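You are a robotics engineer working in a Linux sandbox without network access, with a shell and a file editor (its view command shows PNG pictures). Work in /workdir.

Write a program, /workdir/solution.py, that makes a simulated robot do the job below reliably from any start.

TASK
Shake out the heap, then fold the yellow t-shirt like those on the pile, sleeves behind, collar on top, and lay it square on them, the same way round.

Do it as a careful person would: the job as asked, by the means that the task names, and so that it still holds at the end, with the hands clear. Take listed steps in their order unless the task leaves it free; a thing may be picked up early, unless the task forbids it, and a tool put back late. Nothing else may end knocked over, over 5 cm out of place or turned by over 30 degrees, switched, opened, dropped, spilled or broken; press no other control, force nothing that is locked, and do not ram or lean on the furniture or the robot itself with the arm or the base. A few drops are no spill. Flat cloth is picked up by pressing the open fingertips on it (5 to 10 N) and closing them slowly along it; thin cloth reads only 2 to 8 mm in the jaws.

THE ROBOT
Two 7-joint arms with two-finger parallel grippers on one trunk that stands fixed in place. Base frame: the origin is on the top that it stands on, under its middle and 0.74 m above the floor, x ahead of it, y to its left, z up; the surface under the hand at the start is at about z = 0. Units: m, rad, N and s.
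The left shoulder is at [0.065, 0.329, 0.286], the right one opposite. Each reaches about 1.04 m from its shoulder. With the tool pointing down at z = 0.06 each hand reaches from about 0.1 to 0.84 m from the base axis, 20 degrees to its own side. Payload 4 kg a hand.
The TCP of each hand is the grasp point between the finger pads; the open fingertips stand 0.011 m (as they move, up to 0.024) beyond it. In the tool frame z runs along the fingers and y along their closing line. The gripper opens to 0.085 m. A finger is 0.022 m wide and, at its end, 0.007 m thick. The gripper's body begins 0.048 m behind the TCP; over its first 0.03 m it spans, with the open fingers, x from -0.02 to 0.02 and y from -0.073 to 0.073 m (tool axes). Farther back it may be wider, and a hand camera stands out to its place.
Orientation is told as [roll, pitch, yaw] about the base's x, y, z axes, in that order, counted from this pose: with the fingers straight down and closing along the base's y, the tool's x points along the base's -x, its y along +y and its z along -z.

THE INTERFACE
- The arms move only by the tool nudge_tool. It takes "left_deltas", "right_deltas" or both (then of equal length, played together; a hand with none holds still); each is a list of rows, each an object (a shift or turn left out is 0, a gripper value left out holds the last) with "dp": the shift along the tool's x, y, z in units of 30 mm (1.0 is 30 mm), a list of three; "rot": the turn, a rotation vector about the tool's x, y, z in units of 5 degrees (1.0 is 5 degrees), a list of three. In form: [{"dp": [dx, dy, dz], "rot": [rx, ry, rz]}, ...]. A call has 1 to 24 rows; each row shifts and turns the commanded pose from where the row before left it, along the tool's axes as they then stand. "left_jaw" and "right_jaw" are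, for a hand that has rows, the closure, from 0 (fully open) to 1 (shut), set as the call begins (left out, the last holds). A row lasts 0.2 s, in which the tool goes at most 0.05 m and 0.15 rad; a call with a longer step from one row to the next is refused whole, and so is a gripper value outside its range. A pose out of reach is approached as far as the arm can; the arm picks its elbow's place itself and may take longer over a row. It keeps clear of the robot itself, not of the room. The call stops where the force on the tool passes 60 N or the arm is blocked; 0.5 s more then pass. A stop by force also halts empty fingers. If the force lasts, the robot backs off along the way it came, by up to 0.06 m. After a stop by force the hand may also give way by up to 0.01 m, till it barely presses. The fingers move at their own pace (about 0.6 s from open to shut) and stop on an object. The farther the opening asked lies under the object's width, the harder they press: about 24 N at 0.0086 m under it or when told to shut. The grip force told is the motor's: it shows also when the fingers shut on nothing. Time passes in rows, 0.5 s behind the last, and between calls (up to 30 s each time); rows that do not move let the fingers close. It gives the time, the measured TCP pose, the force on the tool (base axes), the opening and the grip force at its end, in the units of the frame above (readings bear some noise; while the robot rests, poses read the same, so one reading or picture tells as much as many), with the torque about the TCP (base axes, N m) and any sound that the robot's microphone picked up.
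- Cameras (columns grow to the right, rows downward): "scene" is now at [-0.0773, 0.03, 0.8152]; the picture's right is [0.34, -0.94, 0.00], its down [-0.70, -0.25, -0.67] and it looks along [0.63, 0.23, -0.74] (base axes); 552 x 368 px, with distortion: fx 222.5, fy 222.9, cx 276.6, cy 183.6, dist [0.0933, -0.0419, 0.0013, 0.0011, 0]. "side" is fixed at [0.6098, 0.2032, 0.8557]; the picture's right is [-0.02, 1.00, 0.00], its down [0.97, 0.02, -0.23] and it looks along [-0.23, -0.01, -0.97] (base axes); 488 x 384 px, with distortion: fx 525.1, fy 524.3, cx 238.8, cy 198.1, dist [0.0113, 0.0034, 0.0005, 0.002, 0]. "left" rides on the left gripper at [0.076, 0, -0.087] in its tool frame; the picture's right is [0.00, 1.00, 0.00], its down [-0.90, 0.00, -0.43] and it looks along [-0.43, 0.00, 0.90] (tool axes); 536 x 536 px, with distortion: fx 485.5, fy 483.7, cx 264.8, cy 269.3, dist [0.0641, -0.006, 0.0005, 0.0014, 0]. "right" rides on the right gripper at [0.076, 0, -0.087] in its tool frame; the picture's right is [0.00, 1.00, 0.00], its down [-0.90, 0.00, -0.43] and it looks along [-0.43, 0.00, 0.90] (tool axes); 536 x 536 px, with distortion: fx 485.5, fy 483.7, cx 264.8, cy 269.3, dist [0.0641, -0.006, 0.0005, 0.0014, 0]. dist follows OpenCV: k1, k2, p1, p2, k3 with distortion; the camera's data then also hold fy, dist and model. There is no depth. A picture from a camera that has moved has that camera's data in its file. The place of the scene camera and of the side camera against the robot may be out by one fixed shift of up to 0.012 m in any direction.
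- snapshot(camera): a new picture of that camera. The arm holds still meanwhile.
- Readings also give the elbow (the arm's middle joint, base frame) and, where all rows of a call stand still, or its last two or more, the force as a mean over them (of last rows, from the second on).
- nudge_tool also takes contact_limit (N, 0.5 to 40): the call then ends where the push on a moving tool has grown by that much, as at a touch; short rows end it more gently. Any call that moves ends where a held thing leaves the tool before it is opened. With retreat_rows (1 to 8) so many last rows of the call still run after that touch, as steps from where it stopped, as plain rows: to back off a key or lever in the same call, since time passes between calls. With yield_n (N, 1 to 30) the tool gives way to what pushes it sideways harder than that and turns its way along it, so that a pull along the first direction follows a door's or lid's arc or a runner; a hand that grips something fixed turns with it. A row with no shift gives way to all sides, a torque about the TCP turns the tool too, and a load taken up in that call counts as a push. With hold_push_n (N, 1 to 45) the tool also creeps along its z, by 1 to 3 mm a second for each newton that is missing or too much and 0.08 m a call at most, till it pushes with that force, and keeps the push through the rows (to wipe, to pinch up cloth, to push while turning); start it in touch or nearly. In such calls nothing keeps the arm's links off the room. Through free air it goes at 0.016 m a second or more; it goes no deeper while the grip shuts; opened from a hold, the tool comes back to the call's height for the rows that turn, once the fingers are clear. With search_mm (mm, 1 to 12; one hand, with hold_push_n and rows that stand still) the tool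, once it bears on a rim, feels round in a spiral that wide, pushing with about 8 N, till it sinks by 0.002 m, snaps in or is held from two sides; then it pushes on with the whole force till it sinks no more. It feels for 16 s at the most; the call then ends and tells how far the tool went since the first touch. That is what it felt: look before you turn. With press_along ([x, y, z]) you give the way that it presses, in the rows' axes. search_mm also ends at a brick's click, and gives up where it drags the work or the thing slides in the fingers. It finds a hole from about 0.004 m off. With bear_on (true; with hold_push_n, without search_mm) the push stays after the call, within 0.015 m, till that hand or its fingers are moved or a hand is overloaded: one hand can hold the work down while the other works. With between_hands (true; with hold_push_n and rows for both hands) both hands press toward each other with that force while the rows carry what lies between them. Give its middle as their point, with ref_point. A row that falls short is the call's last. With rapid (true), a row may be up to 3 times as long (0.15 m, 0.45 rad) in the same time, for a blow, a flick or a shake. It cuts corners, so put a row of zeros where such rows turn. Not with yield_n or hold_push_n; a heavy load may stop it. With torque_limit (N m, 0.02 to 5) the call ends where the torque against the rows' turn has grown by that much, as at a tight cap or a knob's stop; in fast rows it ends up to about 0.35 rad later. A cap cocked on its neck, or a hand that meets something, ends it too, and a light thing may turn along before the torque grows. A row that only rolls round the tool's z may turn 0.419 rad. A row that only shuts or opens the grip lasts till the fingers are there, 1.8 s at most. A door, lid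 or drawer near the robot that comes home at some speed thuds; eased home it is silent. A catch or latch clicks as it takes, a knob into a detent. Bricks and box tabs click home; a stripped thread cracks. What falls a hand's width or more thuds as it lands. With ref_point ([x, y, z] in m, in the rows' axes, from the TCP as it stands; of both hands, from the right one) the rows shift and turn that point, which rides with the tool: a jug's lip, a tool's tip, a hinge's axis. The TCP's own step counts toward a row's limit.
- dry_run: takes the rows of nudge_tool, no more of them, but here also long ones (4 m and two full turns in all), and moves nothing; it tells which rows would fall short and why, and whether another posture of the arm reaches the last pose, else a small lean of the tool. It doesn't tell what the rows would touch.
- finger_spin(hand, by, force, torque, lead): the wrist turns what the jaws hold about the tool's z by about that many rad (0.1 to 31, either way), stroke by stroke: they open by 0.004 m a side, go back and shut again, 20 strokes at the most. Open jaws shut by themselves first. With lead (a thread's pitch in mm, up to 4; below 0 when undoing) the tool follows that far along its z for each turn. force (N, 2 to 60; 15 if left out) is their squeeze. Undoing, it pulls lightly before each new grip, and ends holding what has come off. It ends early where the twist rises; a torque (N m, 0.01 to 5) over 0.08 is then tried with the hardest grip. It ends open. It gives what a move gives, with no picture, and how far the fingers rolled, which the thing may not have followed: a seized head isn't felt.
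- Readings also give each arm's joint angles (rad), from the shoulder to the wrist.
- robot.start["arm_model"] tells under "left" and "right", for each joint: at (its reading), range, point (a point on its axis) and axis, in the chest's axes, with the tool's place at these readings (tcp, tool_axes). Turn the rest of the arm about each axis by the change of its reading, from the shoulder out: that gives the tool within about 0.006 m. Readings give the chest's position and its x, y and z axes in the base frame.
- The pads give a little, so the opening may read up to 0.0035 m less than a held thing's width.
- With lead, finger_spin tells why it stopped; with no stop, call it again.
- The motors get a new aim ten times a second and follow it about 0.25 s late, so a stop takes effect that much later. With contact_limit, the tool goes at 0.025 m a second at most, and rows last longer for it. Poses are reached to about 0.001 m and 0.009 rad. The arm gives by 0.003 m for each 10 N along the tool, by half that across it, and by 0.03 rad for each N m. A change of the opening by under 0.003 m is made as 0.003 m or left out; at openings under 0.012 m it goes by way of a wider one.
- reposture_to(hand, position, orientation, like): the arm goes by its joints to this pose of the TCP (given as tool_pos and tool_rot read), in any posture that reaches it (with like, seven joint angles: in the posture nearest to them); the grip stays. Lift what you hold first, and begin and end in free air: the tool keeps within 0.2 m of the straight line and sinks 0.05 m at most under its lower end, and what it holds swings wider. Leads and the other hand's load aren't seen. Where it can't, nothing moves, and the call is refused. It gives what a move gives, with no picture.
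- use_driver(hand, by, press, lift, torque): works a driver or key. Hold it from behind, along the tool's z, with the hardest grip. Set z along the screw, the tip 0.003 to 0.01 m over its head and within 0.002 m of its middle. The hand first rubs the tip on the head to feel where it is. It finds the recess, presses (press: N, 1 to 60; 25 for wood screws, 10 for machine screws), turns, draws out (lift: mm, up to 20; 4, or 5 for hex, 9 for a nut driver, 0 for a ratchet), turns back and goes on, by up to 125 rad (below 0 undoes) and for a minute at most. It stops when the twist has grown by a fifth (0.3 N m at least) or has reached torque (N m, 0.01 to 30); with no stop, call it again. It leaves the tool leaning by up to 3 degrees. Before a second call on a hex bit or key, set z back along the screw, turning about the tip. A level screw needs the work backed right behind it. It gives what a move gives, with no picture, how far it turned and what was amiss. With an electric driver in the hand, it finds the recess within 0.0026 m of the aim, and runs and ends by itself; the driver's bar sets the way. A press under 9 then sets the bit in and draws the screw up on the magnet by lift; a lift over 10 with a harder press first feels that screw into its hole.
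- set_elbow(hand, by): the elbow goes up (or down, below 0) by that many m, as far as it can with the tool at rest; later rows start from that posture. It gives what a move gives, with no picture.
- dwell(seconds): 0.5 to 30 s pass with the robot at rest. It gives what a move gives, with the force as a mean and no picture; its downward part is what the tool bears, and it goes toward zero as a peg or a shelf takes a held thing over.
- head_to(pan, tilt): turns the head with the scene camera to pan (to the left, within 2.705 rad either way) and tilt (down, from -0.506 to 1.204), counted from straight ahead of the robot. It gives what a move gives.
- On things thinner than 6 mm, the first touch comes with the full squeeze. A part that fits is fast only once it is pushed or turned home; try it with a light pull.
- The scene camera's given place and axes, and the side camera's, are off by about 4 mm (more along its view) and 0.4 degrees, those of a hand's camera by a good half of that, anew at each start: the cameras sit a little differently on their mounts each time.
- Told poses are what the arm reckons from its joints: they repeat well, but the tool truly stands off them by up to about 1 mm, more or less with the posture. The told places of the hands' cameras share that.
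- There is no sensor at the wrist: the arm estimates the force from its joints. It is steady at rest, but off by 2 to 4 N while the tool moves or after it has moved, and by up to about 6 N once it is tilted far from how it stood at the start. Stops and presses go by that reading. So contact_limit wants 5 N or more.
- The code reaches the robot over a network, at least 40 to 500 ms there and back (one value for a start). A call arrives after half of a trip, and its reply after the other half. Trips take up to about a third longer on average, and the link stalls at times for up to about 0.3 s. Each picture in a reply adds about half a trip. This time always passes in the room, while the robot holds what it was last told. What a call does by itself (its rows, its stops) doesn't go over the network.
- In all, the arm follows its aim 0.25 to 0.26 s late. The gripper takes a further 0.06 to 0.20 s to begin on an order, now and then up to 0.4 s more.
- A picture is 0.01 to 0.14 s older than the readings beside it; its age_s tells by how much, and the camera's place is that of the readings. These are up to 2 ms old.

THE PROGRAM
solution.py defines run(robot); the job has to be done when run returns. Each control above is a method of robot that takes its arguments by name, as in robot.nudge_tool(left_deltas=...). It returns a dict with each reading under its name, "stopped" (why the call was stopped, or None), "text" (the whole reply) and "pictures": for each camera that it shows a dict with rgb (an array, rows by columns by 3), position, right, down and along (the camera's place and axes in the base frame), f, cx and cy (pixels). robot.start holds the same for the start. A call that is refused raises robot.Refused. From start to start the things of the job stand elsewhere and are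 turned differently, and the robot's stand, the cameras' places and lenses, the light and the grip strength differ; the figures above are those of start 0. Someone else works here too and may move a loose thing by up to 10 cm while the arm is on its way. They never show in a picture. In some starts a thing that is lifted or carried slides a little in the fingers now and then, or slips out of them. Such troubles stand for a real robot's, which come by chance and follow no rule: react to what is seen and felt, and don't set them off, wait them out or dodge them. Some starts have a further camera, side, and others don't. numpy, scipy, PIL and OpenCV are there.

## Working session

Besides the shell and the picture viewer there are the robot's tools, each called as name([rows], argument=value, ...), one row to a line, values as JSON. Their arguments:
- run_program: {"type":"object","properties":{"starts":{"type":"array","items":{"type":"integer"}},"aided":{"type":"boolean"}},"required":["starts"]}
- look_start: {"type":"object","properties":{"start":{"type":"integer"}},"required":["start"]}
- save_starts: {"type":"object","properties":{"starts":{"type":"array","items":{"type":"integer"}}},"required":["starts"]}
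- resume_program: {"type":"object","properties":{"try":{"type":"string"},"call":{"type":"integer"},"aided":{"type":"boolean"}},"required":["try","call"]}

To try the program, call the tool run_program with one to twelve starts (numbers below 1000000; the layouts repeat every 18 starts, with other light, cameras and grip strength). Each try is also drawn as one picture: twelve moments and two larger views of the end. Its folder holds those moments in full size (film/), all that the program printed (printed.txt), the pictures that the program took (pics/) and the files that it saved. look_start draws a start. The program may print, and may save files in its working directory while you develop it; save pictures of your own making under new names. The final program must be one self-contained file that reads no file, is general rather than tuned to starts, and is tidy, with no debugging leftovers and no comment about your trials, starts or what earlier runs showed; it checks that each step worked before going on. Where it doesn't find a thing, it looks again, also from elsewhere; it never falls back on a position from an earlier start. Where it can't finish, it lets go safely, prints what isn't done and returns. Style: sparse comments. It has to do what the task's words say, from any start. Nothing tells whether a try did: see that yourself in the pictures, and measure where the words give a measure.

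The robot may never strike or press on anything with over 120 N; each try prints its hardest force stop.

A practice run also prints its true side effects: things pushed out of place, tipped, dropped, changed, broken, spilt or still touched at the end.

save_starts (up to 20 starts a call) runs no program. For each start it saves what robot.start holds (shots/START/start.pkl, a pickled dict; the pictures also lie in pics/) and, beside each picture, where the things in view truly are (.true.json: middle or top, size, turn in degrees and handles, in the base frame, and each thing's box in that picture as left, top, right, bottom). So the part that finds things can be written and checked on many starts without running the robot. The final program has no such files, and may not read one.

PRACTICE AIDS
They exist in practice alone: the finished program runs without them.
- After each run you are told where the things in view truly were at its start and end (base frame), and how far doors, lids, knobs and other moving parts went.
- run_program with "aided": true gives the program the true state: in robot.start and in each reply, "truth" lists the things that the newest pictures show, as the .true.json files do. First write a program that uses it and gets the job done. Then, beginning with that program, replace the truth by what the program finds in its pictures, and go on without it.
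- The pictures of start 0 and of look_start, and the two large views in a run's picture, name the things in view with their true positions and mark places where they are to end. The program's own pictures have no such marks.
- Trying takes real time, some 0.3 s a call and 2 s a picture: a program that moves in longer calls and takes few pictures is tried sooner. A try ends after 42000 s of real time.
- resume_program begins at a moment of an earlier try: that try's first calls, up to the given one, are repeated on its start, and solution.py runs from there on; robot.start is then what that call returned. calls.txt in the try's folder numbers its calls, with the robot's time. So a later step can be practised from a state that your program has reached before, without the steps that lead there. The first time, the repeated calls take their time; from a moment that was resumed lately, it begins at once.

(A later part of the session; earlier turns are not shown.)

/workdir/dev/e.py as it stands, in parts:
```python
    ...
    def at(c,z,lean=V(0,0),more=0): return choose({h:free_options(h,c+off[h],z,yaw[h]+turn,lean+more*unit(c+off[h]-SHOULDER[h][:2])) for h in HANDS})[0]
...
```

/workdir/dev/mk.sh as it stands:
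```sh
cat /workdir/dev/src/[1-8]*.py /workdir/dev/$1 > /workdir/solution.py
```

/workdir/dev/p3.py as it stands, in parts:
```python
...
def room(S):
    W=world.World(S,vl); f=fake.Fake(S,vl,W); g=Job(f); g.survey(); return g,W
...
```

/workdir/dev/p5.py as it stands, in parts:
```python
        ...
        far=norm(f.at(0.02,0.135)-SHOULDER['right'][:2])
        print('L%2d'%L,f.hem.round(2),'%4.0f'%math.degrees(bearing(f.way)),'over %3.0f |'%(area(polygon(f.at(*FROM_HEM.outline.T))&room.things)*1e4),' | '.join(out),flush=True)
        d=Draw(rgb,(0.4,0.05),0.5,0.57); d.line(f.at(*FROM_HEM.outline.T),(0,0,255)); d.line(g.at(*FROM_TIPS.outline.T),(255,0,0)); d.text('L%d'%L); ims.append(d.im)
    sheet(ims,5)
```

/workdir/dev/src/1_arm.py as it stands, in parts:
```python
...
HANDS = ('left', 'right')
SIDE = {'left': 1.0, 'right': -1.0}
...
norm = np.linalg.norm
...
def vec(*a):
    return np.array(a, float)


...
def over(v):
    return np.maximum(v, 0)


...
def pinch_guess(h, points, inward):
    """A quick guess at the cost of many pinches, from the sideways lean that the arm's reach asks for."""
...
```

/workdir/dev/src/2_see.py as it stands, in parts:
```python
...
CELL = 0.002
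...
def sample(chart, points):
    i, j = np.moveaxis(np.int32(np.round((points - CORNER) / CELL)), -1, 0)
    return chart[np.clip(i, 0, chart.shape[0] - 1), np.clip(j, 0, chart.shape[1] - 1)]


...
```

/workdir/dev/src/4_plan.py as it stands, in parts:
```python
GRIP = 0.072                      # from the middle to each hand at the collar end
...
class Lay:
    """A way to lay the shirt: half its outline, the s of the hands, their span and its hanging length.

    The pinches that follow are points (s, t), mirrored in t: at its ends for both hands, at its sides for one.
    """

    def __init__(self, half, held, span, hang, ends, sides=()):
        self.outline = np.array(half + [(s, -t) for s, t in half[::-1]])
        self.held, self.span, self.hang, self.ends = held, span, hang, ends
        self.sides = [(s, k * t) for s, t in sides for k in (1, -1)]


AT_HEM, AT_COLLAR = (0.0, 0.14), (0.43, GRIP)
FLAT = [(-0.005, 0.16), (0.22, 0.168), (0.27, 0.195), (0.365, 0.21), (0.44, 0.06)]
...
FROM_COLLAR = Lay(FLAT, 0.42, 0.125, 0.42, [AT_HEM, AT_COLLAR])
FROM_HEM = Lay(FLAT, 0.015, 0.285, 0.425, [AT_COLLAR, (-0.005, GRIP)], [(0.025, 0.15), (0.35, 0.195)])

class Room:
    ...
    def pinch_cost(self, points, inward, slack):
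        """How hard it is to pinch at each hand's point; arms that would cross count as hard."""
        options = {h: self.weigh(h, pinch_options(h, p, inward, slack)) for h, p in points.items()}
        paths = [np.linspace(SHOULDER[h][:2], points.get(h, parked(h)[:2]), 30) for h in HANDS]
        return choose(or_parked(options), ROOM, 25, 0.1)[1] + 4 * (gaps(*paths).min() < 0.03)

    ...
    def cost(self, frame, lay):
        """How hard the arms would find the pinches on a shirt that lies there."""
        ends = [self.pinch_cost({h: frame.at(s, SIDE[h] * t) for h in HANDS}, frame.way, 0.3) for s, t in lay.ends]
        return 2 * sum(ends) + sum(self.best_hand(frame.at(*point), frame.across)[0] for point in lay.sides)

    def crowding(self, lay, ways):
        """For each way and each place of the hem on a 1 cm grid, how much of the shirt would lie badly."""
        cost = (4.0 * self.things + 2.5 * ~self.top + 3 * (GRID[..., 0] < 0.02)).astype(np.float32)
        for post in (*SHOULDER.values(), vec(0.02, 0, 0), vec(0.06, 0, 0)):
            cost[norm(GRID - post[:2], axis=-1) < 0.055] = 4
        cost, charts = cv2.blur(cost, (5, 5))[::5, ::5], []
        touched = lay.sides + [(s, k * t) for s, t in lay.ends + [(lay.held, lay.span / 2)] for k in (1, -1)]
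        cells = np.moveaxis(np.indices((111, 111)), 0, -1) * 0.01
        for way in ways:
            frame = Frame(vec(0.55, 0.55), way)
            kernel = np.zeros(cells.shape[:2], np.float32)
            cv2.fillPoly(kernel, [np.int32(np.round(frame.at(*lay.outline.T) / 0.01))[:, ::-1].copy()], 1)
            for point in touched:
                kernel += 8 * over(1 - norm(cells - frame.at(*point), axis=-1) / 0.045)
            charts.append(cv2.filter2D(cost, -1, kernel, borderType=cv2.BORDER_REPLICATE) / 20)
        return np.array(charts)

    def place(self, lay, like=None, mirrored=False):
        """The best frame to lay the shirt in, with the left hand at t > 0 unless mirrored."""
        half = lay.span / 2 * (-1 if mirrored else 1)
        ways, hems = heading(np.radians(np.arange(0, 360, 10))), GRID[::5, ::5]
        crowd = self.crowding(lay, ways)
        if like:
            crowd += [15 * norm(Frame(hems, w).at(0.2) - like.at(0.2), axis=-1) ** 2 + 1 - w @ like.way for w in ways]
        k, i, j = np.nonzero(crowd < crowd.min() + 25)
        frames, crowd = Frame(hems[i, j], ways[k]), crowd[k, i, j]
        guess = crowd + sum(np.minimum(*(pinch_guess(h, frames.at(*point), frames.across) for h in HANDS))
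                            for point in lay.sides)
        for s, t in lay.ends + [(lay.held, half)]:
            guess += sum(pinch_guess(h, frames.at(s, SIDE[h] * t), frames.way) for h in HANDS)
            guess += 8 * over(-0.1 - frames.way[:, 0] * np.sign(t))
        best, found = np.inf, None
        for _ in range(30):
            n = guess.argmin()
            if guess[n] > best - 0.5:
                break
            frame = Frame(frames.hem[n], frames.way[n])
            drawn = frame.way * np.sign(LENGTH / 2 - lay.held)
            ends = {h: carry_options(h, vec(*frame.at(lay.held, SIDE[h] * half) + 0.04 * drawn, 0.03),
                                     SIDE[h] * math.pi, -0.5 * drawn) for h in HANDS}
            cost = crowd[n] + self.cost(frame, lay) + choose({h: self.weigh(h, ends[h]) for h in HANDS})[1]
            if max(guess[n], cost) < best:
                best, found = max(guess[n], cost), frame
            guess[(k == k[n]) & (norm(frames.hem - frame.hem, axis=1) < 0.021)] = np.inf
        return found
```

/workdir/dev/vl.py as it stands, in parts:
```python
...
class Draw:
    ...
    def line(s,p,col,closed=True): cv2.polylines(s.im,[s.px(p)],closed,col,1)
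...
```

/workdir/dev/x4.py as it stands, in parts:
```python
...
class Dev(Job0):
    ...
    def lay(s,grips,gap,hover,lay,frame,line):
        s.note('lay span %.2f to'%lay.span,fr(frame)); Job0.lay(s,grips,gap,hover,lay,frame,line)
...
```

```bash
cd /workdir/dev; python3 - <<'EOF'
from e import *
EOF
cat e.py | head -20; cat > ed.py <<'EOF'
def sub(fn, pairs):
    s=open(fn).read()
    for a,b in pairs:
        assert s.count(a)==1,(fn,a,s.count(a))
        s=s.replace(a,b)
    open(fn,'w').write(s)
def cut(fn,a,b,new):
    s=open(fn).read(); i=s.index(a); j=s.index(b,i) if b else len(s); open(fn,'w').write(s[:i]+new+s[j:])
EOF
python3 - <<'EOF'
from ed import *
sub('src/4_plan.py',[
("""    The pinches that follow are points (s, t), mirrored in t: at its ends for both hands, at its sides for one.
""","""    The pinches that follow are points (s, t), mirrored in t: at its sides for one hand, and with a weight
    at its ends for both.
"""),
("AT_HEM, AT_COLLAR = (0.0, 0.14), (0.43, GRIP)","AT_HEM, AT_COLLAR, AT_PACKET = (0.0, 0.14, 1.0), (0.42, GRIP, 1.0), (-0.025, GRIP, 2.0)"),
("[AT_COLLAR, (-0.005, GRIP)]","[AT_COLLAR, AT_PACKET]"),
("""        ends = [self.pinch_cost({h: frame.at(s, SIDE[h] * t) for h in HANDS}, frame.way, 0.3) for s, t in lay.ends]
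        return 2 * sum(ends) +""","""        ends = [weight * self.pinch_cost({h: frame.at(max(s, 0.02), SIDE[h] * t) for h in HANDS}, frame.way, 0.3)
                for s, t, weight in lay.ends]
        return 2 * sum(ends) +"""),
("cost = (4.0 * self.things + 2.5 * ~self.top +","cost = (4.0 * self.things + 4.0 * ~self.top +"),
("""        touched = lay.sides + [(s, k * t) for s, t in lay.ends + [(lay.held, lay.span / 2)] for k in (1, -1)]
""","""        touched = [(s, k * t, weight) for s, t, weight in lay.ends + [(lay.held, lay.span / 2, 1)] for k in (1, -1)]
        touched += [(s, t, 1) for s, t in lay.sides]
"""),
("""            for point in touched:
                kernel += 8 * over(1 - norm(cells - frame.at(*point), axis=-1) / 0.045)""",
"""            for s, t, weight in touched:
                kernel += 8 * weight * over(1 - norm(cells - frame.at(s, t), axis=-1) / 0.045)"""),
("""        for s, t in lay.ends + [(lay.held, half)]:
            guess += sum(pinch_guess(h, frames.at(s, SIDE[h] * t), frames.way) for h in HANDS)""",
"""        for s, t, weight in lay.ends + [(lay.held, half, 1)]:
            guess += weight * sum(pinch_guess(h, frames.at(s, SIDE[h] * t), frames.way) for h in HANDS)"""),
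])
sub('p5.py',[("'over %3.0f |'%(","'free %2.0f over %3.0f |'%(1e3*sample(cv2.distanceTransform((room.top&~room.things).astype(np.uint8),cv2.DIST_L2,5)*CELL,f.at(vec(-0.02,-0.02),vec(GRIP,-GRIP))).min(),"),
("d=Draw(rgb,(0.4,0.05),0.5,0.57);","d=Draw(np.uint8(rgb*np.where(room.top&~room.things,1,0.6)[...,None]),(0.4,0.2),0.5,0.57); [d.line(f.at(vec(-0.03,0.03),vec(k,k)*GRIP),(0,255,255)) for k in (1,-1)];")])
EOF
sh mk.sh x4.py; python3 p5.py $(seq 0 17)
```

```text
def tee(g):
    return [t for t in g.last['truth'] if 'yellow' in t['name']][0]
def pinch(g, pts, close, w=0.035, later=None, thick=0.002, pics=False, slack=0.5):
    low,cost=choose({h:pinch_options(h,pts[h],close[h],slack,later[h] if later else (),g.aim[h]) for h in pts})
    print('pinch',pts,cost)
    over={h:raised(low[h],0.14) for h in pts}
    g.fast(over,jaws={h:w for h in pts},tag='over')
    g.go({h:[raised(low[h],0.02),raised(low[h],thick+0.002),raised(low[h],thick-0.001)] for h in pts},step=[0.045,0.01,0.002],tag='down')
    if any(not 4<g.last[h+'_force'][2]<12 for h in pts):
        g.call({h:[g.aim[h]]*3 for h in pts},hold_push_n=7,tag='press')
    if pics:
        for h in pts: g.snap(h)
    g.jaw({h:0 for h in pts})
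    return {h:low[h][3] for h in pts}
def relay(g, pts, close, end, u, span, hang, shake, w=0.035, drag=0.06, step=0.045, hold=None):
    """end: middle of the held edge at the end; u: drag direction"""
    n=perp(u)
    if n@(pts['left']-pts['right'])<0: n=-n
    turn=wrap(bearing(n)-bearing(pts['left']-pts['right']))
    start=end-u*(hang+drag)
L 0 [0.63 0.2 ]  -20 free 55 over  16 | 0s | l 0.0   0/  0 | l 0.0   0/  0 | l 0.0   0/  0 | l 0.0   0/  0 | 0.2   0/ 10 r-0.7   0/  0 r-0.1 | 0.1   0/  0 r-1.3   0/  0 r-2.7
L 1 [0.59 0.44]  -10 free 35 over   0 | 4s | l 0.0   0/  0 | l 0.0   0/  0 | l 0.0   0/  0 | r 0.0   0/  0 | 1.4   0/  0 r-0.3  17/-15 r0.3 | 2.5   0/  0 r-1.0 -17/-26 r0.2
L 2 [ 0.67 -0.02]  -60 free 155 over   2 | 4s | l 0.5   6/-15 | l 0.0   0/  0 | l 0.0   0/  0 | l 0.0   0/  0 | 0.1   0/  5 r-0.4   0/ -5 r-0.6 | 0.4   0/ -5 r-1.0   0/-10 r0.0
L 3 [0.53 0.06]  -30 free 54 over  10 | 0s | l 0.0   0/  0 | l 0.0   0/  0 | l 0.0   0/  0 | l 0.0   0/  0 | 1.9  -6/ 26 r-0.5 -11/  0 r-0.6 | 0.1   0/  5 r-1.4   0/ -5 r0.4
L 4 [0.6  0.06]  -30 free 48 over   1 | 0s | l 0.0   0/  0 | l 0.0   0/  0 | l 0.0   0/  0 | l 0.0   0/  0 | 0.2   0/ 10 r-0.9   0/  0 r-0.3 | 0.1   0/  5 r-1.3   0/ -5 r0.4
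L 5 [0.54 0.06]  -30 free 42 over   0 | 0s | l 0.0   0/  0 | l 0.0   0/  0 | l 0.0   0/  0 | l 0.0   0/  0 | 1.2 -17/ 21 r-0.4  -6/  0 r-0.5 | 0.1   0/  5 r-1.4   0/ -5 r0.4
L 6 [ 0.6  -0.01]  -30 free 43 over  15 | 2s | l 0.0   0/  0 | l 0.0   0/  0 | l 0.0   0/  0 | l 0.0   0/  0 | 0.2  -6/ 10 r-1.0   0/  0 r-0.2 | 0.1   0/  0 r-1.5   0/  0 r-2.6
L 7 [ 0.54 -0.01]  -30 free 51 over  12 | 2s | l 0.0   0/  0 | l 0.0   0/  0 | l 0.0   0/  0 | l 0.0   0/  0 | 1.9 -11/ 26 r-0.7   0/  0 r-0.3 | 0.1   0/  0 r-1.5   0/  0 r-2.7
L 8 [0.45 0.  ]  -60 free 44 over  22 | 4s | l 0.0   0/  0 | l 0.0   0/  0 | l 0.0   0/  0 | r 0.1   0/  5 | 1.8  17/ 15 r-0.4   0/ 10 r-0.8 | 0.1   0/  5 r-1.0   0/ -5 r-0.3
L 9 [0.5  0.03]  -40 free 62 over  35 | 2s | l 0.0   0/  0 | l 0.4 -17/-10 | l 0.0   0/  0 | r 0.0   0/  0 | 2.3 -17/ 15 r-0.3  11/ 15 r2.7 | 0.1   0/  5 r-1.3   0/ -5 r0.2
L10 [0.63 0.  ]  -20 free 60 over   6 | 1s | l 0.0   0/  0 | l 0.0   0/  0 | l 0.0   0/  0 | l 0.0   0/  0 | 0.4 -17/ 10 r-1.2   0/  0 r0.0 | 0.1   0/  0 r-1.6   0/  0 r-2.4
L11 [ 0.65 -0.03]  -20 free 56 over   0 | 1s | l 0.0   0/  0 | r 0.0   0/  0 | l 0.0   0/  0 | l 0.0   0/  0 | 0.1   0/  5 r-1.7   0/ -5 r0.1 | 0.1   0/  0 r-1.7   0/  0 r-2.3
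L12 [0.62 0.09]  -30 free 60 over  30 | 0s | l 0.0   0/  0 | l 0.0   0/  0 | l 0.0   0/  0 | l 0.0   0/  0 | 0.1   0/  5 r-0.8   0/ -5 r-0.2 | 0.1   0/  5 r-1.3   0/ -5 r0.4
L13 [0.63 0.09]  -20 free 45 over   4 | 0s | l 0.0   0/  0 | l 0.0   0/  0 | l 0.0   0/  0 | l 0.0   0/  0 | 0.6 -11/ 15 r-0.9   0/  0 r-0.0 | 0.1   0/  0 r-1.5   0/  0 r-2.5
L14 [0.55 0.2 ]  -20 free 47 over  13 | 4s | l 0.0   0/  0 | l 0.0   0/  0 | l 0.0   0/  0 | r 0.1  -6/  5 | 7.8  -6/ 21 r-0.3   0/ 26 r2.9 | 0.1   0/  5 r-1.3   0/ -5 r0.4
L15 [ 0.61 -0.03]  -30 free 62 over   3 | 2s | l 0.0   0/  0 | l 0.0   0/  0 | l 0.0   0/  0 | l 0.0   0/  0 | 0.1   0/  5 r-1.3   0/ -5 r-0.2 | 0.1   0/  0 r-1.5   0/  0 r-2.6
L16 [0.45 0.  ]  -60 free 66 over  21 | 3s | l 0.0   0/  0 | l 0.0  -6/  0 | l 0.0   0/  0 | r 0.1   0/  5 | 1.8  17/ 15 r-0.4   0/ 10 r-0.8 | 0.1   0/  5 r-1.0   0/ -5 r-0.3
L17 [ 0.4  -0.08]  -70 free 54 over   1 | 1s | l 0.0   0/  0 | l 0.0   0/  0 | l 0.0   0/  0 | r 0.1   0/  5 | 1.0   0/ 15 r-0.3   0/ 10 r-0.9 | 0.1   0/  5 r-1.0   0/ -5 r-0.5
```

View /workdir/dev/v/a.png

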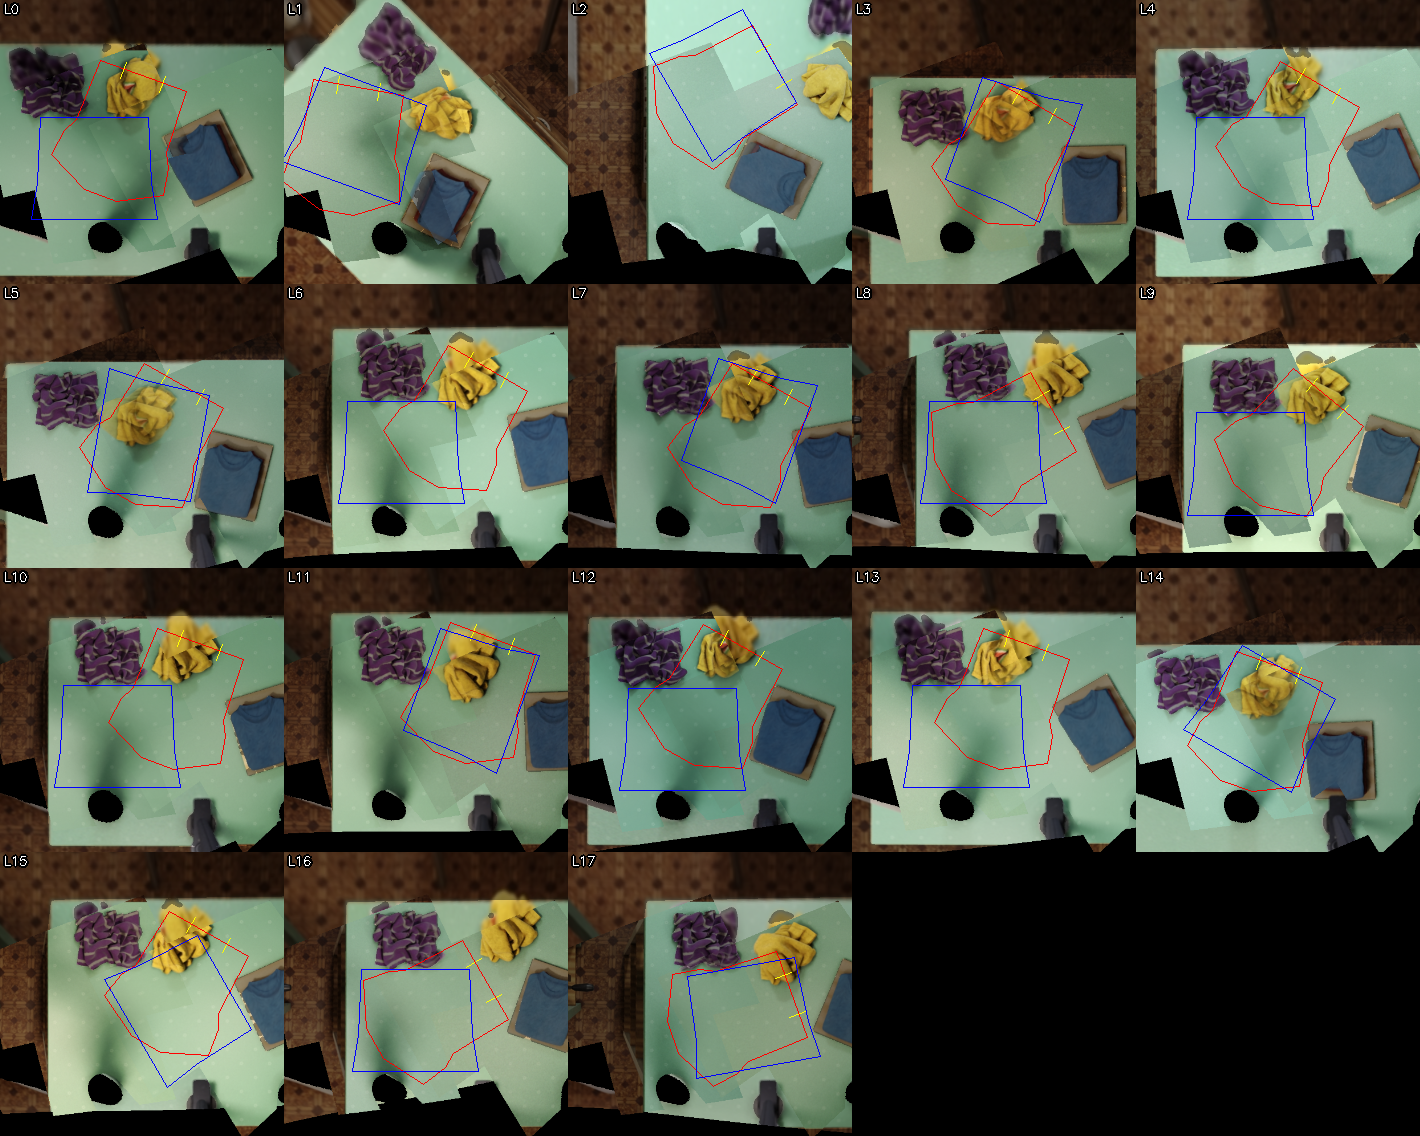

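```bash
cd /workdir/dev; ls ../runs/014_start313/film | tail -5; python3 rot.py 013 012; python3 - <<'EOF'
import cv2,glob,numpy as np
ims=[]
for S in (306,313,309,310,312,307):
    fs=sorted(glob.glob(f'../runs/014_start{S}/pics/*.png')); fs=[f for f in fs if 'left' in f or 'right' in f][-2:]
    for f in fs:
        im=cv2.imread(f); hsv=cv2.cvtColor(im,cv2.COLOR_BGR2HSV); m=(hsv[...,0]>17)&(hsv[...,0]<30)&(hsv[...,1]>150); y,x=np.median(np.nonzero(m),axis=1).astype(int)
        im=np.pad(im,((150,150),(150,150),(0,0)))[y+10:y+290,x+10:x+290]; im=cv2.resize(im,(370,370),interpolation=cv2.INTER_CUBIC); cv2.putText(im,str(S),(3,13),0,0.45,(255,255,255),1); ims.append(im)
cv2.imwrite('v/a.png',np.vstack([np.hstack(ims[i:i+4]) for i in range(0,12,4)]))
EOF
```

```text
07_144s.png
08_174s.png
09_205s.png
10_228s.png
11_249s.png
270 final  +1.8 lat  -3 | turn   44 packet-strip  +1.2 grips-packet  -0.2 laid  -1.1 span 136 w 9.1>7.7 9.1>8.4
273 final  +4.9 lat  -4 | turn   33 packet-strip  -0.9 grips-packet  -0.6 laid  +0.8 span 114 w 8.0>7.2 8.4>8.0
274 final  +7.7 lat -10 | turn   56 packet-strip  -0.3 grips-packet  -1.7 laid  +0.3 span 105 w 3.9>3.6 8.3>7.5
278 final  -0.3 lat -13 | turn   47 packet-strip  +1.8 grips-packet  +0.9 laid  -0.4 span 105 w 7.1>5.3 8.7>7.1
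282 final  +8.3 lat  -7 | turn   12 packet-strip  -0.9 grips-packet  -2.1 laid  +1.8 span 132 w 7.6>6.8 8.4>8.4
283 final  +2.6 lat  +0 | turn   62 packet-strip  -0.3 grips-packet  -0.8 laid  +0.4 span 115 w 8.4>7.1 8.4>7.1
284 final  -0.2 lat  +2 | turn   19 packet-strip  +3.1 grips-packet  -1.8 laid  -0.4 span 126 w 8.1>7.2 10.4>8.8
286 final  +2.0 lat +16 | turn    9 packet-strip  -1.8 grips-packet  -0.8 laid  -0.4 span 111 w 6.5>4.7 8.1>6.5
287 final  +7.4 lat -13 | turn   -9 packet-strip  +4.9 grips-packet  -1.6 laid  +0.5 span 123 w 7.1>5.4 8.2>7.1
288 final  +2.3 lat  +2 | turn   48 packet-strip  +0.2 grips-packet  -1.0 laid  -0.8 span 135 w 8.8>7.6 9.6>8.4
300 final  +0.0 lat  -1 | turn   12 packet-strip  -0.2 grips-packet  -0.7 laid  +0.2 span 128 w 6.7>6.1 8.0>7.0
302 final  -3.4 lat  -3 | turn   25 packet-strip  +2.5 grips-packet  -1.2 laid  -0.2 span 124 w 6.5>6.5 9.1>8.7
252 final  +1.4 lat  +4 | turn   49 packet-strip  +1.7 grips-packet  -0.6 laid  +0.2 span 125 w 7.6>6.4 8.4>8.0
253 final  -4.9 lat  -1 | turn   50 packet-strip  -2.0 grips-packet  -1.5 laid  +0.5 span 122 w 9.0>7.7 8.0>6.7
254 final  -2.6 lat  +9 | turn  -45 packet-strip  +1.2 grips-packet  +0.1 laid  -1.2 span 125 w 9.2>7.5 8.2>7.5
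255 final  +0.9 lat  +0 | turn   21 packet-strip  +2.8 grips-packet  -1.0 laid  -1.0 span 121 w 7.6>6.9 8.9>7.6
258 final  +0.5 lat  -1 | turn   43 packet-strip  -5.1 grips-packet  -1.7 laid  -0.8 span 117 w 8.0>6.8 8.7>7.6
259 final  +3.7 lat  -3 | turn   34 packet-strip  -2.5 grips-packet  -0.7 laid  +0.6 span 131 w 7.2>6.0 8.4>8.0
260 final  +4.8 lat  -4 | turn   94 packet-strip  +0.5 grips-packet  -1.8 laid  +0.0 span 125 w 7.1>6.7 7.1>5.3
261 final  +0.0 lat  -3 | turn   20 packet-strip  -0.8 grips-packet  -0.6 laid  -0.1 span 128 w 7.7>6.0 8.4>7.2
262 final  -1.7 lat  -1 | turn   41 packet-strip  -0.9 grips-packet  -0.3 laid  -1.7 span 119 w 8.0>7.6 7.1>6.3
263 final  -4.6 lat  -0 | turn   22 packet-strip  -2.0 grips-packet  -0.7 laid  -1.2 span 114 w 7.2>6.7 7.9>7.6
266 final  +2.0 lat  -2 | turn   27 packet-strip  -1.7 grips-packet  -1.7 laid  +0.2 span 124 w 7.1>6.9 8.5>7.1
```

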